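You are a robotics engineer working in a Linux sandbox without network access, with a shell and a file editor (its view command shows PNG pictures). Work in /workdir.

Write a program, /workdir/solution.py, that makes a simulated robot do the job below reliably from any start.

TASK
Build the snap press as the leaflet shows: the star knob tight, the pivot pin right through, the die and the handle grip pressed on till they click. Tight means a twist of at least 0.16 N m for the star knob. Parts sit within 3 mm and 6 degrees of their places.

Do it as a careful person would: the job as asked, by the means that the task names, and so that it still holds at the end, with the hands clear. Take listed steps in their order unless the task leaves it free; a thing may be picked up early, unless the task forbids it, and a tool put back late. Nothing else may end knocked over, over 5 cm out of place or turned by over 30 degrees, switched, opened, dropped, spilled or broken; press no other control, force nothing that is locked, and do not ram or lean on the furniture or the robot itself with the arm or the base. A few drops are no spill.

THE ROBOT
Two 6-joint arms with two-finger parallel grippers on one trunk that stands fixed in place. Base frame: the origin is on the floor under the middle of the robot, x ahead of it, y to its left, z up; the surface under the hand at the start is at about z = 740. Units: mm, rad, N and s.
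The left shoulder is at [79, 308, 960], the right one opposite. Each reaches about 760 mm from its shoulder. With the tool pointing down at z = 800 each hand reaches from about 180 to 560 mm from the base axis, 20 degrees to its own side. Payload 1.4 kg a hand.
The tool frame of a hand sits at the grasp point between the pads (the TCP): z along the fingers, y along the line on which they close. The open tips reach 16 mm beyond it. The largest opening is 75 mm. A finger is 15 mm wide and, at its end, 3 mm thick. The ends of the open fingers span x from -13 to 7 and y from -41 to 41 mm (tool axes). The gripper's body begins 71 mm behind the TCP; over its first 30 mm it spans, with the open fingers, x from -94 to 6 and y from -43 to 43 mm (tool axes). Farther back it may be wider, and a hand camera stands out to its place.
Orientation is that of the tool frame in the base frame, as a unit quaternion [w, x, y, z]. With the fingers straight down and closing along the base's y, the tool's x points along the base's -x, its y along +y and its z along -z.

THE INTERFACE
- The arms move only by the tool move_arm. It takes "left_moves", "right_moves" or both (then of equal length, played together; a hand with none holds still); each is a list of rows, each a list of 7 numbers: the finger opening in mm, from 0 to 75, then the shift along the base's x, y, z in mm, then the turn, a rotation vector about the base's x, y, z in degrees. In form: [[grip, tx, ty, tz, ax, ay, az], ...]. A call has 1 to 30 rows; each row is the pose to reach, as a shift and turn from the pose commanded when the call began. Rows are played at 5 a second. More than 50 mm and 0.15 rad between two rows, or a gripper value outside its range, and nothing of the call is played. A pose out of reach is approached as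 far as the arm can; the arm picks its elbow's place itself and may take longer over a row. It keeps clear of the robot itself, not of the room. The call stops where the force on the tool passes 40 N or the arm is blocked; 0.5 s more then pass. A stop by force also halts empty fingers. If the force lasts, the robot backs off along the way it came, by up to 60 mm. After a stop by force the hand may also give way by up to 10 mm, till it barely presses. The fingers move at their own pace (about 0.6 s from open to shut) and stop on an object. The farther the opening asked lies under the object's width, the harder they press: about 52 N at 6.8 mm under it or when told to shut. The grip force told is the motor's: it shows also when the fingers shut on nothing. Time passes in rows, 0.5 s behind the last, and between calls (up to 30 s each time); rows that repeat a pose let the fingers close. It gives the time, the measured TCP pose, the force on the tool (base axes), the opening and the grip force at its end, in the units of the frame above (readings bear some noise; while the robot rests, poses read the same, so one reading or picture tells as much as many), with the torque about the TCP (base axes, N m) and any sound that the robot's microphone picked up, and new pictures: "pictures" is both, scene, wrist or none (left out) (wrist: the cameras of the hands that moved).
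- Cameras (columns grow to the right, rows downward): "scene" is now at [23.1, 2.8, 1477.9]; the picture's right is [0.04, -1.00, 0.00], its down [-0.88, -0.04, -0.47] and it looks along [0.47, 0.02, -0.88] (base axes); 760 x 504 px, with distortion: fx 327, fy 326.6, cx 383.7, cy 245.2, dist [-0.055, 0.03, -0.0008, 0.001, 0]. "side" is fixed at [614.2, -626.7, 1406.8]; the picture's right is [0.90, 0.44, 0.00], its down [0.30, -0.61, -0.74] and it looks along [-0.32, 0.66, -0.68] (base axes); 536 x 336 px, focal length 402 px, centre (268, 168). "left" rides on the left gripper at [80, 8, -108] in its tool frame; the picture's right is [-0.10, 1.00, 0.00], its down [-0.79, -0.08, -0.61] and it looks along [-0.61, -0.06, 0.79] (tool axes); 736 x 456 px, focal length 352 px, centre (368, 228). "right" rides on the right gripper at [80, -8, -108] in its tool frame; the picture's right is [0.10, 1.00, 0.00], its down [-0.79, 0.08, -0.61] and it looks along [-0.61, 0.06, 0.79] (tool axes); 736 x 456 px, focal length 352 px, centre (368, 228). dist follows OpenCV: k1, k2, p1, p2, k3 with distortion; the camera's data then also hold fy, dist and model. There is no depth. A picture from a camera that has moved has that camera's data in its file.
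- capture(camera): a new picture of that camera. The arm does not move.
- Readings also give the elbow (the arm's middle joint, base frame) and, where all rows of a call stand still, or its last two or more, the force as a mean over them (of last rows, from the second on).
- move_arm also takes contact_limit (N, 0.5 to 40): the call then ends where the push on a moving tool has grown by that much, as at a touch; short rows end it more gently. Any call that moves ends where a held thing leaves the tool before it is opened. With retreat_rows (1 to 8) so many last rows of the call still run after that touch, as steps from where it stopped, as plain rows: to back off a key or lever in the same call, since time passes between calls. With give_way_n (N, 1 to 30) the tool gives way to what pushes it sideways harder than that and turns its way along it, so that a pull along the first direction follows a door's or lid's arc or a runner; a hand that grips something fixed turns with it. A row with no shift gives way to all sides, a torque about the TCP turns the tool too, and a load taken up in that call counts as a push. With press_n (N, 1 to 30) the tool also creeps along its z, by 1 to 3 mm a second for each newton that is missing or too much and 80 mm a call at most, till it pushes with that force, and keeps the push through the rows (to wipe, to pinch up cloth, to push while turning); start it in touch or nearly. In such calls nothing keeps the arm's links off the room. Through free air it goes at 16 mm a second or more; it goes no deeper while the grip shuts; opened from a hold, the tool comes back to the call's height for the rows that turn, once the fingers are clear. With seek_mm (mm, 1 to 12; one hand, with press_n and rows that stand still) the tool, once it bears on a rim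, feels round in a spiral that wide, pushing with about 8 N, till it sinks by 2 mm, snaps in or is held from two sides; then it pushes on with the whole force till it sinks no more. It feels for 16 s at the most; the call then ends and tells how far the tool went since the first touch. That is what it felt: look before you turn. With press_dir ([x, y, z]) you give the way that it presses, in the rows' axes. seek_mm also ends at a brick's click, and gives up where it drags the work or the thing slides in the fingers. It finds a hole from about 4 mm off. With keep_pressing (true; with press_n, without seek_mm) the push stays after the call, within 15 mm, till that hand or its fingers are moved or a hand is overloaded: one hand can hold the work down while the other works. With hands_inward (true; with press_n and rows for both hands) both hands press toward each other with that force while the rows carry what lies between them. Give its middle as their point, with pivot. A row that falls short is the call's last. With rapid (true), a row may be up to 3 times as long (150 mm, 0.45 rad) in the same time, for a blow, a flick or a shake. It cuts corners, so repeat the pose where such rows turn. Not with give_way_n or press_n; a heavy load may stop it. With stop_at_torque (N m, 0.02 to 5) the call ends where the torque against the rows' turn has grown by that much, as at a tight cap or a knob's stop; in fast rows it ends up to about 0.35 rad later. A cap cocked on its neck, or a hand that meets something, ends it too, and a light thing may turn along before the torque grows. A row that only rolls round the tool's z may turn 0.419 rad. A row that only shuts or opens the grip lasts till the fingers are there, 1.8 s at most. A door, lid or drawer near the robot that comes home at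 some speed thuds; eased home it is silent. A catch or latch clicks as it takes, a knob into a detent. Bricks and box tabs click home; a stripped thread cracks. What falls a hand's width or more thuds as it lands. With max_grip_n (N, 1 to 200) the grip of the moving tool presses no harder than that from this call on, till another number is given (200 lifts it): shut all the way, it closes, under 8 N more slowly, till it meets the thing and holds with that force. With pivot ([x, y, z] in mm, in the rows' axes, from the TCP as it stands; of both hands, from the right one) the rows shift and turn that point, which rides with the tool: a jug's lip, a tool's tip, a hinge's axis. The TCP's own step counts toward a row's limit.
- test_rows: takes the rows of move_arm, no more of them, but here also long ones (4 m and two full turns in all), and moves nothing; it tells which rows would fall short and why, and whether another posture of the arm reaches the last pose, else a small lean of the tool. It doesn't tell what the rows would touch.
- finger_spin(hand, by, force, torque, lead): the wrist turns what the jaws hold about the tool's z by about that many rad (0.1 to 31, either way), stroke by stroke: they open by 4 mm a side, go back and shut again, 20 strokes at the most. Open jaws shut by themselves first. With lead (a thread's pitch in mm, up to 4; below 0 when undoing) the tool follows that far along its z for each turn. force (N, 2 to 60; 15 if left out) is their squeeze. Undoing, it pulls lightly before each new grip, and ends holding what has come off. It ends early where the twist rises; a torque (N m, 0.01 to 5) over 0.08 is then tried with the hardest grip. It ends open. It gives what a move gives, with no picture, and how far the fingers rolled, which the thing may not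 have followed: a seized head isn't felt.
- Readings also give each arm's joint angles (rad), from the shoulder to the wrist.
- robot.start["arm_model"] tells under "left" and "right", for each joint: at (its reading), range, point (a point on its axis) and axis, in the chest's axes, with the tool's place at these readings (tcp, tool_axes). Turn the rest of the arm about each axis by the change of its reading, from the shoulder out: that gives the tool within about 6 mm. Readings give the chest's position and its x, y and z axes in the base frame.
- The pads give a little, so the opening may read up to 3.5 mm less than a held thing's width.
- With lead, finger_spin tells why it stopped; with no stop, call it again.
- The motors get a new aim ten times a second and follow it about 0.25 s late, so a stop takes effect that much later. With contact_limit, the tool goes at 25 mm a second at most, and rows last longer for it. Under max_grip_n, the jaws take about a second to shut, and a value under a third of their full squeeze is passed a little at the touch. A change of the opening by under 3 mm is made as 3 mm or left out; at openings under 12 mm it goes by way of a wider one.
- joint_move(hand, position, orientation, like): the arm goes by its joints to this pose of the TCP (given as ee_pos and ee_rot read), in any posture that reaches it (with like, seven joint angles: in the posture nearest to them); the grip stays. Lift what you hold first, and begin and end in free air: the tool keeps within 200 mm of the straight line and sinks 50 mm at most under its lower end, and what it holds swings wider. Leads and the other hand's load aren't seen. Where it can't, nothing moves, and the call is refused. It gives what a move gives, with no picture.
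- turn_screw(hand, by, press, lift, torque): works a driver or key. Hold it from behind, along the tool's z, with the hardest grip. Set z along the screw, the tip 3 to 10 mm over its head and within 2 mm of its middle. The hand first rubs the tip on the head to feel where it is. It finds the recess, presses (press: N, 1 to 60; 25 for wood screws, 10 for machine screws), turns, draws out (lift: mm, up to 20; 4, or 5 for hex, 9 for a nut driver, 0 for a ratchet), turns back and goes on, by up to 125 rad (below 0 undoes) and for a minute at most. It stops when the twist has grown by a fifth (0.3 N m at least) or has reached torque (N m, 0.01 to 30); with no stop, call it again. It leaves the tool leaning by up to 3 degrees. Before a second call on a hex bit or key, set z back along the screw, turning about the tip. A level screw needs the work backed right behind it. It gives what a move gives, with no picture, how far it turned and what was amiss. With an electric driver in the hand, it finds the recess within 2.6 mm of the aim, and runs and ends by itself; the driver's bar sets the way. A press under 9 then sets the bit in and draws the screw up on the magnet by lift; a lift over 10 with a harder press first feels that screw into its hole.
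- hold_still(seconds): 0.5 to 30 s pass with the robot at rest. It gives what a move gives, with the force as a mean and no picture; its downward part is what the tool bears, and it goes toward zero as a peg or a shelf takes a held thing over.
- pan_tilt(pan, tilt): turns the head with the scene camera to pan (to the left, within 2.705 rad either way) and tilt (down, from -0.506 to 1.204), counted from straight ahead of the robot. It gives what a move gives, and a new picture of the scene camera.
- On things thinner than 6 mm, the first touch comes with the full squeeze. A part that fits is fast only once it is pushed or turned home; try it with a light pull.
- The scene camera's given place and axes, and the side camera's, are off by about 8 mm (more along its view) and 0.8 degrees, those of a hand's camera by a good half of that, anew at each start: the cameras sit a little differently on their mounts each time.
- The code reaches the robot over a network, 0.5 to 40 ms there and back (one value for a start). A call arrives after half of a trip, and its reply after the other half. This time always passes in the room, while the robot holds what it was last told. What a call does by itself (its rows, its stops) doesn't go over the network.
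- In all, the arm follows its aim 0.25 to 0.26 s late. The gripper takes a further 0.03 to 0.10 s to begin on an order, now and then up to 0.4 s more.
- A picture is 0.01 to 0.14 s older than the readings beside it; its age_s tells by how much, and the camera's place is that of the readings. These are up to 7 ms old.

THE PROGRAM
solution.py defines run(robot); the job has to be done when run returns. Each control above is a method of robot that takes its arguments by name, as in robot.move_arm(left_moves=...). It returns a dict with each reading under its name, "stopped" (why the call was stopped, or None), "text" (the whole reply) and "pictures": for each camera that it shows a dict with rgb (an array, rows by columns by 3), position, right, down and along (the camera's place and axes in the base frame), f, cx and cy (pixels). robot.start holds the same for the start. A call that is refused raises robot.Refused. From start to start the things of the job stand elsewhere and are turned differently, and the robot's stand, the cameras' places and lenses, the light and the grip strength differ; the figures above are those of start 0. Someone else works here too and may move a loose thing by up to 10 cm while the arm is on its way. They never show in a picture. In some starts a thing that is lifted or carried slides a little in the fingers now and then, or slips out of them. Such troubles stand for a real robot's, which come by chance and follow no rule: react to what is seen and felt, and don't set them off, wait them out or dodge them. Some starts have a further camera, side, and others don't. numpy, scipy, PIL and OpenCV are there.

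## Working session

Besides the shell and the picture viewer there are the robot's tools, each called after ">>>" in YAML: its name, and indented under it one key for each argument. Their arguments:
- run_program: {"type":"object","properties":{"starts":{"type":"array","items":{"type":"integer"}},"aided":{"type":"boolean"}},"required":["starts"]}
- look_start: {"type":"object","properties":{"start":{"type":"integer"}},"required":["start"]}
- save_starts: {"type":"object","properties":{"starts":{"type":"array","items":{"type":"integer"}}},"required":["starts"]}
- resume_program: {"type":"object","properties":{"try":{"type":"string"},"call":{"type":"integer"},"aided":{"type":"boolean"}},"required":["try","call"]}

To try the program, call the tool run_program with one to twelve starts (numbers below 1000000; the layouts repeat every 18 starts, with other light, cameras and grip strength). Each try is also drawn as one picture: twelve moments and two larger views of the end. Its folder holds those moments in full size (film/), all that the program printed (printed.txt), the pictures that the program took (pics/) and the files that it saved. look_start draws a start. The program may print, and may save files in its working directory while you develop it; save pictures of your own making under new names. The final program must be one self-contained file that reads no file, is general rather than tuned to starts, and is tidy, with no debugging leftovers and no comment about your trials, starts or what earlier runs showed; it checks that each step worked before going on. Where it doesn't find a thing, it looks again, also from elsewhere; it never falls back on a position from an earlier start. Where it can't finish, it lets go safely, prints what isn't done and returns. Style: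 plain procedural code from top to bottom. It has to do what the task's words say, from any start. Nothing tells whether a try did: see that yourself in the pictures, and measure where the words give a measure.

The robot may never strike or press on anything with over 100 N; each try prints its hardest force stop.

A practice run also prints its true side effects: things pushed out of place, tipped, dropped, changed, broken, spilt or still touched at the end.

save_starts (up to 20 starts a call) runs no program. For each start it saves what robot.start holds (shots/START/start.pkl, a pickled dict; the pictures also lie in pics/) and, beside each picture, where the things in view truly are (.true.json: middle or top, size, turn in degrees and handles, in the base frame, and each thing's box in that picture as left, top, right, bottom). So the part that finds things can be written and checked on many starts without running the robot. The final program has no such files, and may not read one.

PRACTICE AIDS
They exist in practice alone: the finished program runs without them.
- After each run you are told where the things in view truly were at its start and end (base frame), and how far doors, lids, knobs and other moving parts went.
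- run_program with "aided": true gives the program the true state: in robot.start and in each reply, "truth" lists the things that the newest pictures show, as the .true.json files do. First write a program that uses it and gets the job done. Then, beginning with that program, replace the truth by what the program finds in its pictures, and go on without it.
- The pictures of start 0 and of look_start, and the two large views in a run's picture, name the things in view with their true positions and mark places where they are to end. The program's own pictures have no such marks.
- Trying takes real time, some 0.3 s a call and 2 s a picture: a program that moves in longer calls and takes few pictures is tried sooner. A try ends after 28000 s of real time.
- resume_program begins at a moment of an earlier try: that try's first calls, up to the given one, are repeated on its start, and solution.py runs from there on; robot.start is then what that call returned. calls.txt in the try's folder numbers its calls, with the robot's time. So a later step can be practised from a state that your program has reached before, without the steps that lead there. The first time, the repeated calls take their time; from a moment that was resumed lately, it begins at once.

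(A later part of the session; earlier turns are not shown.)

```bash
cd /workdir && cat src/d_arm.py src/e_plan.py src/f_move.py
```

```text
# ------------------------------------------------------------------ the arms' geometry

SIDE = {'left': 1, 'right': -1}
OTHER = {'left': 'right', 'right': 'left'}
DOWN = ry(180)
LINKS = [(2, shift(0, 0, 0)), (1, shift(20, 0, 0)), (1, shift(0, 0, 264)),
         (1, shift(245, 0, 60)), (0, shift(0, 0, -74)), (2, shift(0, 0, 0))]
UPPER, FORE, CROOK = 264, math.hypot(245, 60), math.atan2(245, 60)
FLANGE = shift(-44, 0, -166.3) @ DOWN
LOW = np.array([-2.5, -1.536, -1.536, -3.107, -1.536, -2.059])
HIGH = np.array([2.5, 2.059, 1.483, -.035, 1.536, 2.059])
STRETCHED = -1.      # with a straighter elbow, the joints' friction reads as a great force
MIDDLE = np.array([0, .3, .1, -.6, 0, 0])
MASSES = [(1, (0, 0, 132), 1.2), (2, (122, 0, 30), .9), (3, (0, 0, 0), .4), (4, (0, 0, 0), .35),
          (6, (-44, 0, -90), .7)]

# What is calibrated for each arm, and how far off each figure may be at first.
FOOT, TOOL, OFFSET, SCALE, SAG, SLACK = (slice(k, k + 6) for k in range(0, 36, 6))
DOUBT = np.r_[[20] * 3, [.02] * 3, [6] * 3, [.015] * 3, [.045] * 6, [.008] * 6,
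              [1e-5, .002, .004, .005, .005, 1e-5], [.0015] * 6]
USUAL = np.zeros(36)
USUAL[SAG] = 0, .001, .004, .005, .005, 0


def chain(q):
    """Frames of the six links and the tool, seen from the arm's foot."""
    q = np.asarray(q, float)
    T, frames = np.eye(4), []
    for k, (axis, link) in enumerate(LINKS):
        T = T @ link @ spin(axis, q[..., k])
        frames.append(T)
    return np.stack(frames + [T @ FLANGE], -3)


def unchain(T):
    """Joint angles for tool poses seen from the arm's foot; the elbow comes out straight where they are too far."""
    wrist = (T @ inv(FLANGE))[..., :3, 3]
    yaw = np.arctan2(wrist[..., 1], wrist[..., 0])
    M = spin(2, -yaw) @ T @ DOWN
    pitch = np.arctan2(M[..., 0, 2], M[..., 2, 2])
    x = np.hypot(wrist[..., 0], wrist[..., 1]) + 74 * np.sin(pitch) - 20
    z = wrist[..., 2] + 74 * np.cos(pitch)
    span = np.hypot(x, z)
    bend = np.arccos(np.clip((span ** 2 - UPPER ** 2 - FORE ** 2) / (2 * UPPER * FORE), -1, 1))
    shoulder = np.arctan2(x, z) - np.arctan2(FORE * np.sin(bend), UPPER + FORE * np.cos(bend))
    elbow = bend - CROOK
    return np.stack([yaw, shoulder, elbow, pitch - shoulder - elbow,
                     -np.arcsin(np.clip(M[..., 1, 2], -1, 1)), np.arctan2(M[..., 1, 0], M[..., 1, 1])], -1)


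def joint_room(arm, q):
    """How far true joint angles are from the joints' ends, and from a stretched elbow."""
    read = q - arm['model'][OFFSET]
    ends = np.min([q - LOW, HIGH - q, read - LOW, HIGH - read], (0, -1))
    return np.minimum(ends, read[..., 2] - STRETCHED)


def screws(frames):
    """How the tool shifts and turns for each joint's turn: six columns in the frames' axes."""
    axes = np.array([frames[k, :3, axis] for k, (axis, _) in enumerate(LINKS)])
    return np.c_[np.cross(axes, frames[6, :3, 3] - frames[:6, :3, 3]), axes].T


def weight_torques(q, load):
    """The torques in N m with which the arm's weight, and a load (its place in the tool and its mass), pull on the joints."""
    frames = chain(q)
    axes = screws(frames)[3:].T
    torque = np.zeros(6)
    for link, centre, mass in MASSES + [(6, load[:3], load[3])]:
        lever = apply(frames[link], centre) - frames[:6, :3, 3]
        torque += (np.arange(6) <= link) * np.sum(np.cross(lever, -UP * mass * .00981) * axes, 1)
    return torque


def error_terms(q, way, load):
    """What each joint's offset, scale, sag and slack are multiplied by."""
    return np.array([np.ones(6), q - MIDDLE, weight_torques(q, load), way])


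def joint_error(arm, q, way=np.zeros(6), load=NO_LOAD):
    """How far the joints truly stand from their readings q."""
    return np.sum(arm['model'][OFFSET.start:].reshape(4, 6) * error_terms(q, way, load), 0)


def foot(arm):
    return state['site'] @ arm['foot'] @ step(arm['model'][FOOT])


def frames_at(arm, q):
    """Link and tool frames in the work frame, for true joint angles."""
    frames = foot(arm) @ chain(q)
    frames[..., 6, :, :] = frames[..., 6, :, :] @ step(arm['model'][TOOL])
    return frames


def tool_at(arm, q):
    return frames_at(arm, q)[..., 6, :, :]


def joints_for(arm, T):
    """True joint angles for tool poses in the work frame, and their room to the limits."""
    q = unchain(inv(foot(arm)) @ T @ inv(step(arm['model'][TOOL])))
    return q, joint_room(arm, q)


def read_joints(reply, hand):
    """A hand's joint readings in the convention of chain(), sharpened by its position reading."""
    s, r = SIDE[hand], reply[hand + '_joint angles']
    q = np.array([-s * r[0], r[1], r[3] - math.pi / 2, r[4] - math.pi / 2, s * (r[5] - math.pi / 2), s * r[6]])
    frames = shift(60, 300 * s, 960) @ chain(q)
    J = screws(frames)[:3]
    miss = reply[hand + '_ee_pos'] - frames[6, :3, 3]
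    return q + J.T @ np.linalg.solve(J @ J.T + np.eye(3) * 300 ** 2, miss)


# ------------------------------------------------------------------ keeping clear

def block(x0, x1, y0, y1, z0, z1):
    return build(solid(slab(x0, x1, y0, y1, z0, z1), 'none'))


def finger_balls():
    """Balls that fill the finger on the +y side, for a closed hand."""
    balls = []
    for z in (13.2, 8, 2, -5, -13, -23, -35, -48, -70):
        front, back, outer = (np.interp(-z, -FINGER[:, 0], FINGER[:, k]) for k in (1, 2, 3))
        r = max(outer / 2, 1.6)
        count = min(4, int((front - back) / 7) + 2)
        balls += [(x, r, z, r) for x in np.linspace(back + r, front + 1 - r, count)]
    return np.array(balls)


FINGER_BALLS = finger_balls()
HAND_BALLS = np.array([(x, y, -80, 17) for x in (-81, -56, -31, -7) for y in (-34, -11, 11, 34)]
                      + [(-44, 0, z, 34) for z in (-110, -135, -160)] + [(-85, 0, -105, 22)]
                      + [(x, 0, -128, 11) for x in (0, 20, 40, 60)] + [(87, 0, -118, 26)], float)
LINK_BALLS = {3: [(0, 0, 0, 46), (0, 0, -74, 40), (62, 0, -70, 44)],
              2: [(x, 0, 60, 46) for x in (0, 60, 120, 180)],
              1: [(0, 0, z, 50) for z in (264, 210, 140, 70, 0)]}
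STAND = block(-300, 100, -300, 300, -130, -65)
POLE = block(-90, 30, -50, 50, 890, 1600)
FAR = 40.


def balls_at(arm, q, opening, held=None):
    """Centres and radii of the balls that stand for an arm, for rows of joint angles (and of openings)."""
    frames = frames_at(arm, np.atleast_2d(q))
    groups = [(6, FINGER_BALLS), (6, FINGER_BALLS * [1, -1, 1, 1]), (6, HAND_BALLS)]
    if held:
        skin = apply(held['T'], MODELS[held['name']]['skin'])
        groups.append((6, np.c_[skin, np.zeros(len(skin))]))
    groups += [(link, np.array(balls, float)) for link, balls in LINK_BALLS.items()]
    centres = [placed(frames[:, link], balls[:, :3]) for link, balls in groups]
    apart = frames[:, None, 6, :3, 1] * np.reshape(opening, (-1, 1, 1)) / 2
    centres[:2] = centres[0] + apart, centres[1] - apart
    return np.concatenate(centres, 1), np.concatenate([balls[:, 3] for _, balls in groups])


def distance_to(world, points, radii=0.):
    """How far balls are from the nearest solid of the world, up to FAR."""
    flat, radii = points.reshape(-1, 3), np.broadcast_to(radii, points.shape[:-1]).ravel()
    best, reach = np.full(len(flat), FAR), radii + FAR
    for model, T in world:
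        corners = apply(T, model['V'])
        low, high = corners.min(0), corners.max(0)
        near = np.nonzero(flat[:, 2] < high[2] + reach)[0]
        for k in (1, 0):
            near = near[np.abs(flat[near, k] - (low[k] + high[k]) / 2) < (high[k] - low[k]) / 2 + reach[near]]
        local = apply(inv(T), flat[near])
        for solid_ in model['solids']:
            corner = solid_['corner']
            x, y, z = (np.abs(local - solid_['middle'])[:, solid_['order']] - solid_['half'] + [corner, corner, 0]).T
            side = np.hypot(np.maximum(x, 0), np.maximum(y, 0)) + np.minimum(np.maximum(x, y), 0) - corner
            away = np.hypot(np.maximum(side, 0), np.maximum(z, 0)) + np.minimum(np.maximum(side, z), 0)
            best[near] = np.minimum(best[near], away - radii[near])
    return best.reshape(points.shape[:-1])


def surroundings(*without):
    """Everything that an arm must not touch, as models with their poses; a lost part counts where it was last seen."""
    things = [(MODELS[name], T) for name, T in {**state['last_seen'], **state['things']}.items() if name not in without]
    robot = [(STAND, foot(arm)) for arm in state['arms'].values()] + [(POLE, state['site'])]
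    return things + robot + list(state['fixtures'].values())


def clearance(arm, q, world, opening=None, held=None, alone=False, beside=None):
    """The least gap between an arm and the world, itself and (unless alone) the other arm."""
    centres, radii = balls_at(arm, q, arm['opening'] if opening is None else opening, held)
    least = distance_to(world, centres[:, :-3], radii[:-3]).min(1)
    hand = np.nonzero(radii > 10)[0][:-sum(map(len, LINK_BALLS.values()))]
    pairs = [(hand, centres[:, -3:], radii[-3:] - 15)]
    if not alone:
        other = partner_of(arm)
        theirs, sizes = balls_at(other, other['q'] if beside is None else beside, other['width'])
        near = (sizes > 4) & (norm(theirs[0, :, None] - centres[:, -11]).min(1) < 400)
        pairs.append((np.nonzero(radii > 4)[0], theirs[:, near], sizes[near] + 15))
    for mine, theirs, sizes in pairs:
        if len(sizes):
            a = centres[:, mine]
            square = np.sum(a * a, -1)[..., None] + np.sum(theirs ** 2, -1)[:, None] - 2 * a @ np.swapaxes(theirs, 1, 2)
            least = np.minimum(least, (np.sqrt(np.maximum(square, 0)) - radii[mine, None] - sizes).min((1, 2)))
    return least


LEVERAGE = np.array([600, 600, 450, 260, 190, 130])


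def travel(a, b):
    """About how far any point of an arm goes between two sets of joint angles."""
    return norm((a - b) * LEVERAGE)


def find_path(arm, goal, world, margin):
    """Joint angles that lead clear of everything from where the arm is to goal, or None."""
    ends = np.array([arm['q'], goal])
    centres, radii = balls_at(arm, ends, arm['opening'], arm['held'])
    touched = [distance_to([item], centres[:, :-3], radii[:-3]).min() < 1 for item in world]
    groups = [[item for item, t in zip(world, touched) if not t]] + [[item] for item, t in zip(world, touched) if t]

    def gaps(q):
        """The gaps to the world: first to most of it, then to each thing that is touched at an end of the way."""
        return np.array([clearance(arm, q, group, held=arm['held'], alone=k > 0) for k, group in enumerate(groups)])
    end_gaps = gaps(ends).T[..., None]

    def free(a, b):
        q = np.linspace(a, b, int(travel(a, b) / 12) + 2)
        wanted = np.min([g - 1.5 + .12 * travel(q, e) for e, g in zip(ends, end_gaps)], 0)
        return np.all(gaps(q) >= np.minimum(wanted, margin))
    if free(*ends):
        return list(ends)
    nodes = [ends]
    for T in tool_at(arm, ends):
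        inward = unit((foot(arm)[:3, 3] - T[:3, 3]) * [1, 1, 0])
        q, room = joints_for(arm, np.array([pose(None, UP * up + inward * back) @ T for up, back in
                                            zip(*grid([30, 70, 120, 180, 240], [0, 40, 100]))]))
        nodes.append(q[room > .02])
    nodes.append(np.linspace(*ends, 7)[rng.integers(0, 7, 90)] + rng.normal(0, .3, (90, 6)) - [0, .25, 0, 0, 0, 0])
    nodes.append(np.linspace(*ends, 3)[rng.integers(0, 3, 20)] * [1, 0, 0, 0, 0, 1] + [0, -.1, -.1, -.3, 0, 0])
    extra = np.vstack(nodes[1:])
    extra = extra[joint_room(arm, extra) > .03]
    nodes = np.vstack([ends, extra[gaps(extra).min(0) > margin]])
    length = travel(nodes[:, None], nodes) + 60
    tried = set()
    for _ in range(150):
        cost, before = dijkstra(length, indices=0, return_predecessors=True)
        if cost[1] > 1e5:
            break
        route = [1]
        while route[0]:
            route.insert(0, before[route[0]])
        for a, b in zip(route, route[1:]):
            if (a, b) not in tried and not free(nodes[a], nodes[b]):
                length[a, b] = length[b, a] = 1e6
                break
            tried.add((a, b))
        else:
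            return list(nodes[route])
    return None


# ------------------------------------------------------------------ moving

STIFFNESS = np.array([80, 80, 80, 10, 10, 10.])


class Setback(Exception):
    """Something did not go as planned; the step may be tried again."""


def partner_of(arm):
    return state['arms'][OTHER[arm['hand']]]


def take_readings(reply):
    """Notes where both arms are after a call, and whether something has clicked."""
    heard = ' '.join(line for line in reply.get('text', '').splitlines() if line.startswith('heard'))
    state['clicked'] = (state['clicked'] or 'snap' in heard or 'click' in heard) and 'pop' not in heard
    for hand, arm in state['arms'].items():
        read = read_joints(reply, hand)
        arm['way'] = np.clip(arm['way'] + (read - arm.get('read', read)) / .004, -1, 1)
        arm['read'], arm['width'] = read, float(reply[hand + '_grip_width'])
        arm['force'] = state['site'][:3, :3] @ reply[hand + '_contact_force']
        arm['moment'] = state['site'][:3, :3] @ reply[hand + '_moment']
        place_arm(arm)


def place_arm(arm):
    arm['q'] = arm['read'] + joint_error(arm, arm['read'], arm['way'], arm['load'])
    arm['T'] = tool_at(arm, arm['q'])
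    if arm['held']:
        state['things'][arm['held']['name']] = arm['T'] @ arm['held']['T']


def droop(arm, q):
    """How far the soft joints give under the weight of what the hand holds."""
    return (weight_torques(q, arm['load']) - weight_torques(q, NO_LOAD)) / STIFFNESS


def aim_for(arm, q):
    """What the joints have to be told, to stand truly at q."""
    return q - joint_error(arm, q - arm['model'][OFFSET], load=arm['load']) - droop(arm, q)


def rows_for(arm, aims, opening):
    start = arm['foot'] @ chain(arm['aim'])[6]
    return [np.r_[opening, T[:3, 3] - start[:3, 3], np.degrees(rotvec(T[:3, :3] @ start[:3, :3].T))].tolist()
            for T in arm['foot'] @ chain(aims)[:, 6]]


def rows_between(a, b, pace):
    """Joint angles from a to b, near enough to each other for one row each."""
    T = chain(np.linspace(a, b, 21))[:, 6]
    moved = norm(np.diff(T[:, :3, 3], axis=0)).max() * 20
    turned = norm(rotvec(T[1:, :3, :3] @ np.swapaxes(T[:-1, :3, :3], 1, 2))).max() * 20
    return list(np.linspace(a, b, int(max(moved / pace, turned / min(.14, pace / 150))) + 2)[1:])


def play(arm, aims, other_aim=None, pace=46, **options):
    """Commands joint readings, one after the other, while the other arm may go to an aim of its own."""
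    other = partner_of(arm)
    aims = [row for a, b in zip([arm['aim']] + aims, aims) for row in rows_between(a, b, pace)]
    for first in range(0, len(aims), 30):
        parts = [(arm, np.array(aims[first:first + 30]))]
        if other_aim is not None:
            parts.append((other, np.linspace(other['aim'], other_aim, len(parts[0][1]) + 1)[1:]))
        moves = {each['hand'] + '_moves': rows_for(each, part, each['opening']) for each, part in parts}
        reply = state['robot'].move_arm(**moves, **options)
        take_readings(reply)
        fell_short = reply['stopped'] or 'out of reach' in reply['text']
        for each, part in parts:
            each['aim'] = each['read'] if fell_short else part[-1]
        trace(arm, moves, reply)  #DBG
        if arm['held'] and arm['width'] < arm['held']['width'] - 6:
            follow_slip(arm)
        if fell_short:
            break
    return reply


def move_to(arm, q, margin=15, **options):
    """Takes an arm through free air to the true joint angles q."""
    world = surroundings(arm['held'] and arm['held']['name'])
    path = find_path(arm, q, world, margin) or find_path(arm, q, world, margin / 2)
    if path is None:
        raise Setback('no free way for the %s arm' % arm['hand'])
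    corners, aims = [arm['aim']] + [aim_for(arm, q) for q in path[1:]], []
    for a, b in zip(corners, corners[1:]):
        rows = rows_between(a, b, 30 if arm['held'] else 42)
        aims += [(a + rows[0]) / 2] + rows[:-1] + [(b + ([a] + rows)[-2]) / 2, b]
    reply = play(arm, aims + aims[-1:], **options)
    if reply['stopped']:
        raise Setback('the %s arm was stopped: %s' % (arm['hand'], reply['stopped']))
    return reply


def commanded(arm):
    """The pose that the tool has been told to take."""
    q = arm['q']
    for _ in range(3):
        q = q + arm['aim'] - aim_for(arm, q)
    return tool_at(arm, q)


def follow(arm, poses, **options):
    """Commands the tool through poses, one row each."""
    q, room = joints_for(arm, np.array(poses))
    if room.min() < -.02:
        raise Setback('the %s arm does not reach far enough' % arm['hand'])
    return play(arm, [aim_for(arm, angles) for angles in q], **options)


def glide(arm, T, pace=10, **options):
    """Commands the tool along a straight line to pose T."""
    start = commanded(arm)
    way = gap(start, T)
    rows = int(max(norm(way[:3]) / pace, norm(way[3:]) / .1)) + 1
    return follow(arm, [start @ step(way * k / rows) for k in range(1, rows + 1)], **options)


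def settle(arm, T, within=1.):
    """Makes up for what the soft joints leave between the tool and pose T; gives up where it bears on something."""
    for _ in range(5):
        miss = gap(arm['T'], T)
        if norm(miss[:3]) < within and norm(miss[3:]) < within * .01:
            return
        stopped = glide(arm, commanded(arm) @ step(.8 * miss))['stopped']
        if stopped or norm(gap(arm['T'], commanded(arm))[:3]) > 13:
            note('bears', arm['hand'], six(gap(T, arm['T'])), arm['force'])  #DBG
            glide(arm, arm['T'])
            return


def approach(arm, T, within):
    """Takes the tool straight to pose T, and makes sure that nothing has held it up."""
    stopped = norm(gap(arm['T'], T)[:3]) > 4 and glide(arm, commanded(arm) @ inv(arm['T']) @ T)['stopped']
    if not stopped:
        settle(arm, T, within)
    if stopped or norm(gap(arm['T'], T)[:3]) > max(6, 3 * within):
        raise Setback('something is in the way of the %s hand' % arm['hand'])


def set_opening(arm, opening, **options):
    arm['opening'] = float(opening)
    return play(arm, [arm['aim']] * 2, **options)


def attempt(action, *arguments):
    """Does a step and tells whether it worked."""
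    try:
        action(*arguments)
        return True
    except (Setback, state['robot'].Refused) as setback:
        print('Setback:', setback)
        note('SETBACK', setback, keep('setback'))  #DBG
        return False


def restate(arm, reply):
    """Orders an arm to the pose that it reads: after a stop it is no longer known just what it has been told."""
    hand, read = arm['hand'], arm['read']
    note('restate', hand, travel(arm['aim'], read))  #DBG
    take_readings(state['robot'].joint_move(hand=hand, position=list(reply[hand + '_ee_pos']),
                                            orientation=list(reply[hand + '_ee_rot']), like=list(reply[hand + '_joint angles'])))
    arm['aim'] = read


def park(arm):
    """Takes an arm out of the way; if the other arm hems it in, that one goes first."""
    def withdraw(which):
        q = np.array([.75 * SIDE[which['hand']], -.2, .25, -.25, 0, 0])
        if travel(which['q'], q) > 60:
            reply = move_to(which, q)
            if travel(which['aim'], which['read']) > 15:
                attempt(restate, which, reply)
    if not attempt(withdraw, arm):
        withdraw(partner_of(arm))
        withdraw(arm)


def park_both():
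    for arm in state['arms'].values():
        park(arm)


def ready_fingers(arm, opening, **options):
    """Sets empty fingers to an opening; the arm is parked first if they would touch something where they are."""
    openings = np.linspace(arm['opening'], opening, 6)
    if opening != arm['opening'] and clearance(arm, [arm['q']] * 6, surroundings(), openings, alone=True).min() < 5:
        park(arm)
    set_opening(arm, opening, **options)


def pushing(arm, T, force, point):
    """What the joints have to be told, to push with a force at a point while the tool stands at pose T."""
    q = joints_for(arm, T)[0]
    frames = frames_at(arm, q)
    wrench = np.r_[force, np.cross(point - frames[6, :3, 3], force)] / 1000
    return aim_for(arm, q) + screws(frames).T @ wrench / STIFFNESS


def bear(arm, poses, force, point, **options):
    """Commands the tool through poses while it pushes with a force at a point."""
    return play(arm, [pushing(arm, T, force, point) for T in poses], pace=20, **options)
```

```bash
cd /workdir && cat src/g_calib.py src/h_find.py
```

```text
# ------------------------------------------------------------------ calibrating the arms on the press

POSTURE_SLACK = spread(.4, .1)
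RIGID = spread(.05, .02)


def nominal_mount(hand):
    s = SIDE[hand]
    along, right = unit([-.61, -.06 * s, .79]), np.array([-.0985 * s, .995, 0])
    right = unit(right - along * (along @ right))
    return pose(np.array([right, np.cross(along, right), along]).T, (80, 8 * s, -108))


def new_view(rgb, f, centre, **more):
    return dict(rgb=rgb, f=float(f), centre=np.array(centre, float) - .5, **more)


def arms_as_balls(*hands):
    return [balls_at(arm, arm['q'], arm['opening']) for arm in map(state['arms'].get, hands)]


def take_view(arm):
    """A picture of a hand's camera, with all that is needed to tell where it was taken."""
    picture, other = state['robot'].capture(camera=arm['hand'])['pictures'][arm['hand']], partner_of(arm)
    return new_view(picture['rgb'], picture['f'], (picture['cx'], picture['cy']), hand=arm['hand'],
                    read=arm['read'], way=arm['way'], load=arm['load'], width=min(arm['width'], 75),
                    arms=arms_as_balls(other['hand']), partner=(round(other['width']), other['T']))


def camera_of(view):
    """A view's camera pose by its arm's calibration, and how that pose depends on the calibration."""
    arm = state['arms'][view['hand']]
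    terms = error_terms(view['read'], view['way'], view['load'])
    frames = chain(view['read'] + np.sum(arm['model'][OFFSET.start:].reshape(4, 6) * terms, 0))
    eye = step(arm['model'][TOOL]) @ arm['mount']
    to_tool = adjoint(inv(eye)) @ adjoint(pose(frames[6, :3, :3].T))
    by_joint = to_tool @ screws(frames)
    J = np.hstack([adjoint(inv(frames[6] @ eye)), adjoint(inv(arm['mount']))] + [by_joint * row for row in terms])
    return foot(arm) @ frames[6] @ eye, J


def camera_doubt(view):
    J = camera_of(view)[1]
    return J @ state['arms'][view['hand']]['doubt'] @ J.T + POSTURE_SLACK


def fingers_in(view, camera):
    """The hand's own fingers as a thing that stands in its picture."""
    return fingers(round(view['width'])), camera @ inv(state['arms'][view['hand']]['mount'])


def world_shot(view, *without, slack=POSTURE_SLACK * 2, camera=None):
    """A view made ready for fitting a thing in the work frame."""
    others = [(MODELS[name], T) for name, T in state['things'].items() if name not in without]
    if 'hand' not in view:
        return shot(view, view['camera'], spread(2, .25), others)
    camera = camera_of(view)[0] if camera is None else camera
    width, T = view['partner']
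    return shot(view, camera, slack, others + [fingers_in(view, camera), (fingers(width), T)])


def find_mount(arm, views):
    """Finds where the camera sits on the hand from the fingers in its pictures."""
    nominal = nominal_mount(arm['hand'])
    carry = adjoint(nominal)
    doubt = carry @ spread(5, .4) @ carry.T
    shots = [shot(view, nominal, RIGID) for view in views]
    tries = [fit(fingers(75), shift(0, y, z), doubt, shots[:2], WIDE, np.eye(4)) for y in (-5, 0, 5) for z in (-5, 0, 5)]
    found = fit(fingers(75), max(tries, key=lambda t: t['score'])['T'], doubt, shots, NEAR, np.eye(4))
    note('mount', arm['hand'], found['score'], gap(nominal, inv(found['T']) @ nominal))  #DBG
    arm['mount'] = inv(found['T']) @ nominal


def sight_press(view):
    """Measures a view's camera pose on the press, and notes it for the calibration if it is sound."""
    picture, doubt = world_shot(view, 'base', 'board', slack=RIGID), camera_doubt(view)
    camera = inv(picture['look'])
    unsure = math.sqrt(np.trace(doubt[3:5, 3:5]) + np.trace(doubt[:2, :2]) / 250 ** 2)
    starts = [np.eye(4)]
    if unsure > .025:
        turns = grid(*[np.arange(-3, 4) * .055] * 2)
        starts = [camera @ step([0, 0, 0, a, b, 0]) @ picture['look']
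                  for a, b in zip(*turns) if math.hypot(a, b) < 2.5 * unsure]
    doubt = adjoint(camera) @ doubt @ adjoint(camera).T * 2
    rounds = WIDE if unsure > .008 else NEAR
    tries = [fit(MODELS['press'], T, doubt, [picture], rounds[:2], np.eye(4)) for T in starts]
    found = fit(MODELS['press'], max(tries, key=merit)['T'], doubt, [picture], FINE, np.eye(4))
    note('sight', view['hand'], round(unsure / DEG, 2), round(found['score'], 2), found['count'])  #DBG
    if found['score'] < .4 or found['count'] < (150 if unsure > .025 else 40):
        return False
    seen = found['each'][0]
    carry = adjoint(inv(seen['T']))
    H, g = carry.T @ seen['H'] @ carry, -carry.T @ seen['g']
    share = np.linalg.inv(np.eye(6) + H @ POSTURE_SLACK)
    view['sighting'] = inv(picture['look'] @ found['T']), share @ H, share @ g
    return True


def merit(found):
    return found['score'] * found['count'] ** .25


def calibrate(arm):
    """Fits an arm's errors to all its sightings of the press; those that disagree count less."""
    for turn in range(4):
        H = np.diag(DOUBT ** -2.)
        g = H @ (USUAL - arm['model'])
        for view in arm['sightings']:
            (camera, J), (seen, A, b) = camera_of(view), view['sighting']
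            b = b - A @ gap(seen, camera)
            view['misfit'] = b @ np.linalg.solve(A + np.linalg.inv(spread(50, 10)), b)
            weight = 1 / (1 + view['misfit'] / 25) if turn else 1
            H, g = H + weight * J.T @ A @ J, g + weight * J.T @ b
        arm['doubt'] = np.linalg.inv(H)
        arm['model'] = arm['model'] + arm['doubt'] @ g
    place_arm(arm)


def learn_from(view):
    """Improves the arm's calibration with a new view, if the press shows in it."""
    if sight_press(view):
        arm = state['arms'][view['hand']]
        arm['sightings'].append({key: view[key] for key in ('hand', 'read', 'way', 'load', 'sighting')})
        calibrate(arm)
    return view


# ------------------------------------------------------------------ finding things

CELLS = np.array(grid(np.arange(-270, 300, 30), np.arange(-480, 481, 30), [0., 70.])).T


def smoothed(view, sigma=.8):
    return cv2.GaussianBlur(view['rgb'].astype(np.float32), (0, 0), sigma)


def edge_maps(view):
    """For eight directions: how clear an edge across that direction lies at or beside each pixel."""
    if 'edges' not in view:
        image = smoothed(view, .7)
        slopes = [cv2.Sobel(image, -1, *d, scale=.22) for d in ((1, 0), (0, 1))]
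        x, y = [s * math.sqrt(3) + s.mean(2, keepdims=True) * (1 - math.sqrt(3)) for s in slopes]
        level = (12 + .12 * cv2.dilate(image.mean(2), np.ones((5, 5), np.uint8))) ** 2
        straight, slanted = np.mean(x * x - y * y, 2) / level, np.mean(2 * x * y, 2) / level
        strength, maps = np.hypot(straight, slanted), []
        for a in np.arange(8) * np.pi / 4:
            lined_up = ramp((straight * math.cos(a) + slanted * math.sin(a)) / (strength + 1e-6), .3, .85)
            maps.append(cv2.dilate(lined_up * strength / (strength + .25), np.ones((3, 3), np.uint8)))
        view['edges'] = (np.array(maps) * 255).astype(np.uint8)
    return view['edges']


def paint_map(view, paint):
    if paint not in view:
        image = smoothed(view)
        score = paint_score(image, paint)
        if paint in ('black', 'hole'):
            score = score * ramp(image.mean(2) / np.median(image.mean(2)), 1, .55)
        view[paint] = (score * 255).astype(np.uint8)
    return view[paint]


def match(model, T, shots, offsets):
    """How well a model's outline suits the pictures at pose T shifted by each of the offsets."""
    total, count = np.zeros(len(offsets)), 0
    for picture in shots:
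        view, here = picture['view'], picture['look'] @ T
        points = outline(view, model, here, picture['others'], 4)
        middle, size = apply(here, model['middle']), np.array(view['rgb'].shape[1::-1])
        moved = np.round(project(view, middle + offsets @ picture['look'][:3, :3].T) - project(view, middle)).astype(int)

        def sample(image, uv, layer=0):
            uv = np.round(uv).astype(int)
            index = (layer * size[1] + uv[:, 1]) * size[0] + uv[:, 0]
            return image.take(index + (moved[:, 1:] * size[0] + moved[:, :1]), mode='clip') * np.float32(1 / 255)
        for paint in np.unique(points['paint']):
            keep = (points['paint'] == paint) & ~points['faint']
            uv, normal, name = points['uv'][keep], points['normal'][keep], PAINTS[paint]
            layer = np.round(np.arctan2(normal[:, 1], normal[:, 0]) * 8 / np.pi).astype(int) % 8
            gate = sample(paint_map(view, name), uv - 2.5 * normal)
            if name in ('green', 'red', 'brass', 'black', 'board', 'paper'):
                gate = gate * (1 - .8 * sample(paint_map(view, name), uv + 3 * normal))
            total += np.sum(sample(edge_maps(view), uv, layer) * gate, 1)
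            count += len(uv)
    return total / (count + 6)


def square(reach, spacing):
    return np.array(grid(*[np.arange(-reach, reach + .1, spacing)] * 2, [0])).T


def peaks(score, apart, most):
    """Rows and columns of a map's highest local maxima, the highest first."""
    rows, columns = np.nonzero((score >= cv2.dilate(score, np.ones((apart, apart), np.uint8))) & (score > .02))
    return [(rows[k], columns[k]) for k in np.argsort(-score[rows, columns])[:most]]


def scene_view(pan, tilt):
    """An undistorted picture of the scene camera."""
    reply = state['robot'].pan_tilt(pan=pan, tilt=tilt)
    picture = reply['pictures']['scene']
    f, cx, cy = picture['f'], picture['cx'], picture['cy']
    lens = np.array([[f, 0, cx - .5], [0, picture.get('fy', f), cy - .5], [0, 0, 1]])
    ideal = np.array([[f, 0, cx - .5], [0, f, cy - .5], [0, 0, 1]])
    rgb = cv2.undistort(picture['rgb'], lens, np.array(picture.get('dist', np.zeros(5)), float), None, ideal)
    axes = Rotation.from_matrix(np.array([picture['right'], picture['down'], picture['along']]).T).as_matrix()
    return new_view(rgb, f, (cx, cy), camera=state['site'] @ pose(axes, picture['position']), arms=arms_as_balls(*SIDE))


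def locate_press(view):
    """The press's pose in a scene view, or None."""
    picture, model, guesses = shot(view, view['camera'], RIGID), MODELS['press'], []
    green = cv2.GaussianBlur(paint_map(view, 'green').astype(np.float32) / 255, (0, 0), 9)
    offsets = square(72, 4)
    for row, column in peaks(green, 31, 5):
        ray = view['camera'][:3, :3] @ np.r_[((column, row) - view['centre']) / view['f'], 1]
        spot = (view['camera'][:3, 3] - ray * (view['camera'][2, 3] - 15) / ray[2]) * [1, 1, 0]
        for yaw in range(0, 360, 6):
            score = match(model, pose(None, spot) @ rz(yaw), [picture], offsets)
            guesses.append((score.max(), pose(None, spot + offsets[score.argmax()]) @ rz(yaw)))
    guesses.sort(key=lambda guess: -guess[0])
    tries = [fit(model, T, spread((20, 20, 15), (1, 1, 5)), [picture], WIDE) for _, T in guesses[:12]]
    found = max(tries, key=merit, default=None)
    note('press', np.array([g[0] for g in guesses[:5]]), np.array([t['score'] for t in tries]), found['count'])  #DBG
    return found['T'] if found and found['score'] > .4 else None


def find_press():
    """Looks for the press with the scene camera and ties the work frame to it."""
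    for pan, tilt in ((.05, 1.02), (.4, .95), (-.35, .95), (0, .75), (0, 1.2)):
        view = scene_view(pan, tilt)
        T = locate_press(view)
        if T is not None:
            level = pose(None, T[:3, 3]) @ spin(2, math.atan2(T[1, 0], T[0, 0]))
            state['site'] = inv(level) @ state['site']
            for arm in state['arms'].values():
                place_arm(arm)
            view.update(camera=inv(T) @ view['camera'], arms=arms_as_balls(*SIDE))
            state['things'].update(base=np.eye(4), board=np.eye(4))
            state['gaze'] = pan, tilt, view['camera']
            state['fixtures']['board'] = block(*BOARD, TABLE_Z, 0), np.eye(4)
            return view
    raise Setback('the press was not found')


def facing(azimuth, lean, bank=0):
    """Tool orientations: fingers down, leaning forward and to the side, turned to an azimuth."""
    return rz(azimuth) @ ry(-np.asarray(lean)) @ rx(bank) @ DOWN


def bearing(arm, point):
    towards = np.asarray(point) - foot(arm)[:3, 3]
    return np.degrees(np.arctan2(towards[..., 1], towards[..., 0]))


def viewing_poses(arm, points, orientations, distances, aside=0.):
    """Tool poses that show each point at its distance in the clear upper part of the picture."""
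    T = orientations.copy()
    sight = unit(np.c_[np.broadcast_to(aside, len(T)), np.full(len(T), -.3), np.ones(len(T))])
    seen = apply(arm['mount'], sight * np.reshape(distances, (-1, 1)))
    T[:, :3, 3] = points - (T[:, :3, :3] @ seen[..., None])[..., 0]
    return T


def clear_of_fingers(arm, X):
    """Whether points in the camera's frame show in the picture and not behind the open fingers."""
    uv = X[..., :2] / np.maximum(X[..., 2:], 1e-3)
    between = (np.abs(uv[..., 0]) < .17) & (uv[..., 1] < .3)
    return (X[..., 2] > 60) & (np.abs(uv[..., 0]) < .98) & (uv[..., 1] > -.6) & ((uv[..., 1] < -.12) | between)


def plan_survey(arm, need, count):
    """Chooses views that together show the cells of the table, and the press for calibrating."""
    n = 1500
    points = CELLS[rng.choice(len(CELLS), n, p=need / need.sum())]
    points[:n // 4] = rng.normal(0, 40, (n // 4, 3))
    turned = facing(bearing(arm, points) + rng.uniform(-70, 70, n), rng.uniform(-20, 40, n), rng.uniform(-20, 20, n))
    T = viewing_poses(arm, points, turned, rng.uniform(280, 460, n))
    q, room = joints_for(arm, T)
    q, T = q[room > .12], T[room > .12]
    free = clearance(arm, q, surroundings()) > 35
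    q, looks = q[free], inv(T[free] @ arm['mount'])

    def worth(points):
        X = placed(looks, points)
        return clear_of_fingers(arm, X) * ramp(norm(X), 620, 330)
    shows, press = worth(CELLS), worth(MODELS['press']['skin']).mean(1)
    chosen, novel = [int(np.argmax(press + .1 * shows.mean(1)))], np.ones(len(q))
    while len(chosen) < count:
        need *= 1 - .6 * shows[chosen[-1]]
        novel *= ramp(norm(q - q[chosen[-1]]), 0, 1.1)
        gain = shows @ need
        chosen.append(int(np.argmax((gain / gain.max() + .5 * press) * novel ** .5)))
    route = chosen[:1]
    while len(route) < count:
        route.append(min(set(chosen) - set(route), key=lambda k: travel(q[k], q[route[-1]])))
    return T[free][route]


def sweep(arm, need, count):
    """Takes a hand's camera over the table, and gives its views."""
    views = []
    set_opening(arm, 75)
    for T in plan_survey(arm, need * ramp(CELLS[:, 1] * SIDE[arm['hand']], -200, 0), count):
        try:
            move_to(arm, joints_for(arm, T)[0], margin=30)
            views.append(learn_from(take_view(arm)))
        except Setback as setback:
            print(setback)
    park(arm)
    return views


def survey():
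    """Takes both hand cameras over the table. Calibrates the arms and gives the views."""
    need, views = 1 / (1 + off_board(CELLS) / 100), []
    for hand, arm in state['arms'].items():
        mine = sweep(arm, need, 13)
        find_mount(arm, mine)
        calibrate(arm)
        for _ in range(2):
            arm['sightings'] = [view for view in mine if sight_press(view)]
            calibrate(arm)
        note('misfit', np.array([v['misfit'] for v in arm['sightings']]))  #DBG
        if len(arm['sightings']) < 4:
            raise Setback('the %s arm could not be calibrated' % hand)
        views += mine
    return views


def set_up(robot):
    state.update(robot=robot, arms={}, things={}, fixtures={}, last_seen={}, clicked=False, site=shift(0, 0, TABLE_Z - 740))
    state['fixtures']['table'] = block(-2000, 2000, -2000, 2000, -60, TABLE_Z), np.eye(4)
    for hand, side in SIDE.items():
        state['arms'][hand] = dict(hand=hand, foot=shift(60, 300 * side, 960), model=USUAL.copy(), doubt=np.diag(DOUBT ** 2),
                                   mount=nominal_mount(hand), sightings=[], way=np.zeros(6), held=None, load=NO_LOAD, opening=75.)
    take_readings(robot.start)
    for arm in state['arms'].values():
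        arm['aim'] = arm['read']
```

```bash
cd /workdir && cat src/i_parts.py
```

```text
# ------------------------------------------------------------------ finding the parts

NOTHING = dict(T=np.eye(4), worth=0)


def cover(view, items, grow=0):
    """The pixels that models cover; their poses are given in the camera's frame."""
    mask = np.zeros(view['rgb'].shape[:2], np.uint8)
    for model, T in items:
        for solid_ in model['solids']:
            X = apply(T, solid_['V'])
            front, back = X[X[:, 2] > 20], X[X[:, 2] <= 20]
            if len(front):
                t = (20 - back[:, None, 2:]) / (front[:, 2:] - back[:, None, 2:])
                X = np.vstack([front, (back[:, None] * (1 - t) + front * t).reshape(-1, 3)])
                cv2.fillConvexPoly(mask, cv2.convexHull((project(view, X) * 4).astype(np.int32)), 1, shift=2)
    return cv2.dilate(mask, np.ones((2 * grow + 1,) * 2, np.uint8)) > 0


def other_arm_in(picture):
    """The pixels that the other arm covers."""
    view = picture['view']
    mask = np.zeros(view['rgb'].shape[:2], np.uint8)
    for centres, radii in view['arms']:
        X = apply(picture['look'], centres[0])
        for point, radius in zip(X[X[:, 2] > 50], radii[X[:, 2] > 50]):
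            size = (radius + 4) * view['f'] * norm(point) / point[2] ** 2
            cv2.circle(mask, project(view, point).astype(int).tolist(), int(size), 1, -1)
    return mask > 0


def contrast_map(picture):
    """How each pixel differs from the board or table round it: at all, and in brightness."""
    view, look = picture['view'], picture['look']
    if 'contrast' not in view:
        image = smoothed(view) + 8
        known = cover(view, picture['others'], 2)
        top, rim = [cover(view, [(block(*BOARD, z, 0), look)]) for z in (-.1, TABLE_Z)]
        grey, colour = np.full(known.shape, 9, np.float32), np.full(known.shape, 9, np.float32)
        for ground in (top, ~rim):
            # Black and white squares in place of what is not ground leave the median as it is.
            checks = (np.indices(known[1::3, 1::3].shape).sum(0) % 2 * 255).astype(np.uint8)
            small = np.where((ground & ~known)[1::3, 1::3, None], np.minimum(image[1::3, 1::3], 255), checks[..., None])
            usual = cv2.resize(cv2.medianBlur(small.astype(np.uint8), 33), known.shape[::-1]).astype(np.float32)
            change = np.log(np.minimum(image, 255) / np.maximum(usual, 8))
            level = change.mean(2)
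            tint = np.sqrt(np.mean((change - level[..., None]) ** 2, 2))
            near = cv2.dilate(ground.astype(np.uint8), np.ones((5, 5), np.uint8)).astype(bool) | (rim & ~top)
            better = near & (np.hypot(level, 5 * tint) < np.hypot(grey, 5 * colour))
            grey[better], colour[better] = level[better], tint[better]
        view['contrast'] = np.array([ramp(np.hypot(grey, 5 * colour), .15, .45), ramp(grey, .1, -.4)], np.float16)
    return view['contrast']


def cue_map(picture, paint):
    """How much each pixel looks like a part of this paint."""
    view = picture['view']
    if ('cue', paint) not in view:
        cue = paint_score(smoothed(view), paint)
        if paint not in ('green', 'red'):
            contrast, dark = contrast_map(picture)
            cue = cue * contrast * (.4 + .6 * dark if paint == 'black' else 1)
        view['cue', paint] = (cv2.morphologyEx(cue, cv2.MORPH_CLOSE, np.ones((5, 5), np.uint8)) * 255).astype(np.uint8)
    return view['cue', paint]


def cue_at(pictures, paint, points):
    """How much the pictures agree that there is something of this paint at each point."""
    total, weight = np.zeros(len(points)), np.full(len(points), .4)
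    for picture in pictures:
        view = picture['view']
        if 'hidden' not in picture:
            picture['hidden'] = cover(view, picture['others'], 1) | other_arm_in(picture)
        X = apply(picture['look'], points)
        shown = np.nonzero(in_picture(view, X))[0]
        column, row = project(view, X[shown]).round().astype(int).T
        worth = ~picture['hidden'][row, column] * np.minimum(400 / X[shown, 2], 1) ** 2
        total[shown] += worth * cue_map(picture, paint)[row, column] / 255
        weight[shown] += worth
    return total / weight


def within(points, bounds):
    return np.all((points[..., :2] > bounds[::2]) & (points[..., :2] < bounds[1::2]), -1)


def ground_under(points):
    on_plate = within(apply(inv(state['things']['base']), points), PLATE)
    return np.select([on_plate, within(points, BOARD)], [PLATE_Z, 0.], TABLE_Z)


def off_board(points):
    return norm(points[..., :2] - np.clip(points[..., :2], BOARD[::2], BOARD[1::2]))


def likely_spots(name, pictures, most):
    """Places on the table where the pictures show something with a part's paint."""
    x, y = np.arange(-280, 340, 4.), np.arange(-540, 541, 4.)
    cells, spots = np.array(grid(x, y, [0.])).T, []
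    for height in (13, 84) if name == 'ram' else (13,):
        cells[:, 2] = ground_under(cells) + height
        cue = cue_at(pictures, PARTS[name]['paint'], cells) * (distance_to(surroundings(name), cells) > 4)
        cue = cv2.GaussianBlur(cue.reshape(len(x), len(y)) ** 2, (0, 0), 1.5)
        spots += [cells[row * len(y) + column] * [1, 1, 0] for row, column in peaks(cue, 11, most)]
    return [spot + UP * (PLATE_Z - TABLE_Z / 2) * (ground_under(spot) > 0) for spot in spots]


@functools.lru_cache(None)
def probes(name):
    """Points inside a part, and points just outside it."""
    V = MODELS[name]['V']
    points = np.random.default_rng(0).uniform(V.min(0) - 10, V.max(0) + 10, (6000, 3))
    away = distance_to([(MODELS[name], np.eye(4))], points)
    return points[away < -1][:60], points[(away > 5) & (away < 9)][:60]


def likely_poses(name, pictures, spot):
    """For each way in which a part can rest, the poses near a spot that best fill what shows there."""
    model, (inside, outside) = MODELS[name], probes(name)
    radius = norm(model['V'] - model['middle']).max()
    reach, size = int(radius * .6 / 4) + 2, int(radius * 1.6 / 4) + 7
    across, heights = np.arange(-size, size + 1) * 4., np.arange(-16, 2 * radius + 12, 4.)
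    voxels = np.array(grid(spot[0] + across, spot[1] + across, spot[2] + heights)).T
    volume = (cue_at(pictures, PARTS[name]['paint'], voxels) ** 2).astype(np.float32)
    strides = np.array([len(across) * len(heights), len(heights), 1])
    offsets = square(reach, 1).astype(int)
    leans = np.array([np.eye(4), rx(22), rx(-22), ry(22), ry(-22)])
    guesses = []
    for rest in PARTS[name]['rests']:
        yaws = [0] if PARTS[name]['round'] and abs(rest[2, 2]) > .99 else np.arange(0, 360, 10)
        T = (leans[:, None] @ rz(yaws) @ rest @ pose(None, -model['middle'])).reshape(-1, 4, 4)
        T[:, 2, 3] -= (model['V'] @ T[:, 2, :3].T + T[:, 2, 3]).min(0) - TABLE_Z / 2
        score = np.repeat([1, .93, .93, .93, .93], len(yaws))[:, None]
        filled = []
        for points in (inside, outside):
            cell = (placed(T, points) - [across[0], across[0], -16]) / 4
            filled.append(sum(volume[index[:, None] + offsets @ strides] for index in (cell.round().astype(int) @ strides).T))
        score = score * (filled[0] - .6 * filled[1]) / len(inside)
        for rows in (len(yaws), len(T), len(T)):
            k, j = np.unravel_index(score[:rows].argmax(), score.shape)
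            guesses.append((score[k, j], pose(None, spot + 4 * offsets[j]) @ T[k]))
            score[np.einsum('nij,ij->n', T[:, :3, :3], T[k, :3, :3]) > 2.9] = -1
    return guesses


def best_pictures(pictures, point, most):
    """The pictures that show a point best, from differing sides."""
    worth, sides = [], []
    for picture in pictures:
        X = apply(picture['look'], point + np.vstack([np.eye(3), -np.eye(3)]) * 12)
        X = X[in_picture(picture['view'], X)]
        eye = inv(picture['look'])[:3, 3]
        clear = np.ones(len(X), bool)
        for model, T in picture['others']:
            for solid_ in model['solids']:
                clear &= ray_entry(solid_, inv(T)[:3, 3], X @ T[:3, :3]) > .93
        worth.append(clear.sum() / norm(eye - point))
        sides.append(unit(eye - point))
    worth, chosen = np.array(worth), []
    worth *= worth > .55 * np.sort(worth)[-3:].min(initial=np.inf)
    while len(chosen) < most and worth.max(initial=0) > 0:
        k = worth.argmax()
        chosen.append(pictures[k])
        worth *= .5 + .5 * ramp(angle_between(sides, sides[k]), 0, 40)
        worth[k] = 0
    return chosen


def upright_doubt(name, T, mm, degrees):
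    """A covariance for a part's pose, from deviations of its middle along the work frame's axes."""
    carry = adjoint(inv(T) @ pose(None, middle_of(name, T)))
    return carry @ spread(mm, degrees) @ carry.T


def middle_of(name, T):
    return apply(T, MODELS[name]['middle'])


def apart(name, A, B):
    return norm(middle_of(name, A) - middle_of(name, B))


def heights_over_ground(name, T):
    """How far a part is above the board or the base on it, and above the table."""
    points = apply(T, np.vstack([MODELS[name]['V'], MODELS[name]['skin']]))
    ground = ground_under(points)
    return [(points[:, 2] - ground)[over].min(initial=np.inf) for over in (ground >= 0, ground < 0)]


def rests_near(name, T):
    """Poses near T in which a part lies flat or leans on the board's edge, each with its doubt in degrees."""
    ups, middle = np.array([rest[2, :3] for rest in PARTS[name]['rests']]), middle_of(name, T)
    if PARTS[name]['round']:
        ups[:, :2] = unit(T[2, :2]) * norm(ups[:, :2])[:, None]
    up = ups[angle_between(T[2, :3], ups).argmin()]
    flat = about(middle, swing(T[:3, :3] @ up, UP)) @ T
    poses = [(flat, apply(flat, MODELS[name]['V'])[:, 2].min() - ground_under(apply(flat, LOADS[name][:3])), .4)]
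    edge = np.abs(middle[[0, 0, 1, 1]] - BOARD).argmin()
    for angle in np.arange(1, 40):
        leaning = about(middle, [ry(-angle), ry(angle), rx(angle), rx(-angle)][edge]) @ flat
        on_board, on_table = heights_over_ground(name, leaning)
        if on_table <= on_board:
            if on_board - on_table < 2:
                poses.append((leaning, on_table, 2.))
            break
    return [(shift(0, 0, -height) @ P, degrees) for P, height, degrees in poses if abs(height) < 6]


def fit_resting(name, T, pictures, rounds=NEAR):
    """Fits a part that lies about, making use of the ways in which it can rest."""
    def judged(found, likely):
        T = found['T']
        cradled = 'cradle' in PARTS[name] and norm((T - PARTS[name]['cradle'])[:3, 3]) < 6
        sunk = 0 if cradled else -distance_to(surroundings(name), apply(T, probes(name)[0])).min()
        likely *= ramp(min(heights_over_ground(name, T)), 25, 9) * ramp(sunk, 6, 2) * ramp(found['count'], 0, 80)
        likely *= .7 + .3 * ramp(off_board(middle_of(name, T)), 230, 130)
        return dict(found, worth=found['score'] * likely)
    free = fit(MODELS[name], T, upright_doubt(name, T, (8, 8, 4), (8, 8, 10)), pictures, rounds)
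    fits = [judged(free, .6 if name == 'spring' else .85)]
    for T, degrees in rests_near(name, free['T']) + rests_near(name, T) * (name == 'spring'):
        doubt = upright_doubt(name, T, (5, 5, .4 + degrees / 4), (degrees, degrees, 10))
        fits.append(judged(fit(MODELS[name], T, doubt, pictures, NEAR[1:]), 1))
    return max(fits, key=lambda found: found['worth'])


def other_rests(name, T, pictures):
    """Of all ways in which a part can rest where it seems to be, the few that best suit the pictures."""
    model, guesses = MODELS[name], []
    offsets = np.array(grid(*[np.arange(-6, 7, 1.5)] * 2, np.arange(-3, 4, 1.5))).T
    for rest in PARTS[name]['rests']:
        for turn in rz([0] if abs(rest[2, 2]) > .99 else np.arange(0, 360, 15)):
            P = pose(None, middle_of(name, T)) @ turn @ rest @ pose(None, -model['middle'])
            score = match(model, P, pictures, offsets)
            guesses.append((score.max(), pose(None, offsets[score.argmax()]) @ P))
    return [P for _, P in sorted(guesses, key=lambda guess: -guess[0])[:6]]


def search(name, views):
    """Finds a part in some views, in its cradle or lying about; gives the best fit, with its worth."""
    pictures, cradled = [world_shot(view, name) for view in views], NOTHING
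    if 'cradle' in PARTS[name]:
        T = PARTS[name]['cradle']
        found = fit(MODELS[name], T, upright_doubt(name, T, (2, 2, .7), 1.5), best_pictures(pictures, middle_of(name, T), 8))
        note('  cradle', name, found['score'])  #DBG
        cradled = dict(found, worth=1.3 * found['score'] * ramp(found['count'], 0, 50))
    return cradled if cradled['worth'] > .6 else max(cradled, search_table(name, pictures), key=lambda each: each['worth'])


def search_table(name, pictures):
    """Finds a part that lies about."""
    model = MODELS[name]
    guesses, offsets = [], np.array(grid(*[np.arange(-14, 15, 2)] * 2, [-4.5, 0, 4.5])).T
    twin = about((0, 55, 0), rz(180)) if name == 'head' else about(model['middle'], rx(180))
    for spot in likely_spots(name, pictures, 8):
        poses = likely_poses(name, pictures, spot)
        best = max(poses, key=lambda guess: guess[0])
        chosen = best_pictures(pictures, middle_of(name, best[1]), 6)
        for filled, T in poses:
            for turned in [T, T @ twin] * bool(filled > .5 * best[0] > 0):
                score = match(model, turned, chosen, offsets)
                guesses.append((score.max() * filled ** .5, pose(None, offsets[score.argmax()]) @ turned, chosen))
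    guesses.sort(key=lambda guess: -guess[0])
    fits, tried = [], []
    for score, T, chosen in guesses:
        crowd = [P for P in tried if apart(name, P, T) < 30]
        known = any(angle_between(P[:3, 2], T[:3, 2]) < 5 and angle_between(P[:3, 0], T[:3, 0]) < 5 for P in crowd)
        if len(tried) < 12 and len(crowd) < 6 and not known and score > .55 * guesses[0][0]:
            tried.append(T)
            fits.append(fit_resting(name, T, chosen, WIDE[1:]))
    for f in fits: note('  try', name, middle_of(name, f['T']), f['score'], f['worth'], f['count'], angle_between(UP, f['T'][:3, 2]))  #DBG
    if not fits:
        return NOTHING
    T = max(fits, key=lambda found: found['worth'] * found['count'] ** .2)['T']
    chosen = best_pictures(pictures, middle_of(name, T), 10)
    fits = [fit_resting(name, P, chosen) for P in [T] + (other_rests(name, T, chosen[:6]) if name in SQUAT else [])]
    return max(fits, key=lambda found: found['worth'] * found['count'] ** .2)


def lose(name, fall=0):
    state['last_seen'][name] = shift(0, 0, -fall) @ state['things'].pop(name)


def look_round(need, count):
    """Views of the table's cells from the hands that are near them, kept high over whatever lies there."""
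    park_both()
    state['fixtures']['unseen'] = block(-300, 2000, -2000, 2000, 0, 100), np.eye(4)
    try:
        aside = np.average(CELLS[:, 1], weights=need)
        return [view for hand, arm in state['arms'].items() if aside * SIDE[hand] > -120 for view in sweep(arm, need, count)]
    finally:
        del state['fixtures']['unseen']


def search_seat(name, views):
    """Finds a part that has been left in or at its seat; gives the best fit, with its worth."""
    model, seat = MODELS[name], seat_of(name)
    pictures = best_pictures([world_shot(view, name) for view in views], middle_of(name, seat), 6)
    offsets = np.array(grid(*[np.arange(-12, 13, 2)] * 2, np.arange(0, SEATS[name]['entry'] + 1, 2))).T @ seat[:3, :3].T
    score = match(model, seat, pictures, offsets)
    tries = [fit(model, T, upright_doubt(name, T, 3, 4), pictures) for T in (seat, pose(None, offsets[score.argmax()]) @ seat)]
    found = max(tries, key=merit)
    note('  at seat', name, found['score'], found['count'], six(gap(seat, found['T'])))  #DBG
    return dict(found, worth=found['score'] * ramp(found['count'], 0, 60))


def find_again(name):
    """Looks for a part round the place where it was last seen, and then all over the table."""
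    last = middle_of(name, state['last_seen'].get(name, PARTS[name].get('cradle', np.eye(4))))
    away, views = norm((CELLS - last)[:, :2]), []
    by_seat = SEATS[name]['on'] in state['things'] and norm((last - middle_of(name, seat_of(name)))[:2]) < 90
    for reach, count, enough in ((110, 5, .5), (220, 7, .42), (600, 10, .3)):
        views += look_round(1 / (1 + (away / reach) ** 4), count)
        found = search(name, views)
        if by_seat:
            found = max(found, search_seat(name, views), key=lambda each: each['worth'])
        note('again', name, keep('again', views), found and found['worth'], found and middle_of(name, found['T']))  #DBG
        if found['worth'] > enough:
            state['things'][name] = found['T']
            state['last_seen'].pop(name, None)
            return
    raise Setback('the %s was not found' % name)


def find_leaflet(views):
    """Finds the leaflet that stands behind the board, so that the arms keep off it."""
    model, offsets = MODELS['leaflet'], square(60, 5)
    pictures, guesses = [world_shot(view, 'leaflet') for view in views], []
    for x, y, yaw in zip(*grid([170, 290], np.arange(-240, 241, 120), np.arange(-40, 41, 4))):
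        T = shift(x, y, TABLE_Z) @ rz(yaw) @ ry(30)
        score = match(model, T, pictures[:1], offsets)
        guesses.append((score.max(), pose(None, offsets[score.argmax()]) @ T))
    guesses.sort(key=lambda guess: -guess[0])
    tries = [fit(model, T, upright_doubt('leaflet', T, (15, 15, 1), (.2, .2, 4)), pictures, WIDE) for _, T in guesses[:5]]
    found = max(tries, key=merit)
    note('leaflet', np.array([g[0] for g in guesses[:5]]), np.array([t['score'] for t in tries]), found['T'][:3, 3], bearing_of(found['T']))  #DBG
    return found['T'] if found['score'] > .2 else None
def bearing_of(T): return np.degrees(np.arctan2(T[1, 0], T[0, 0]))  #DBG
```

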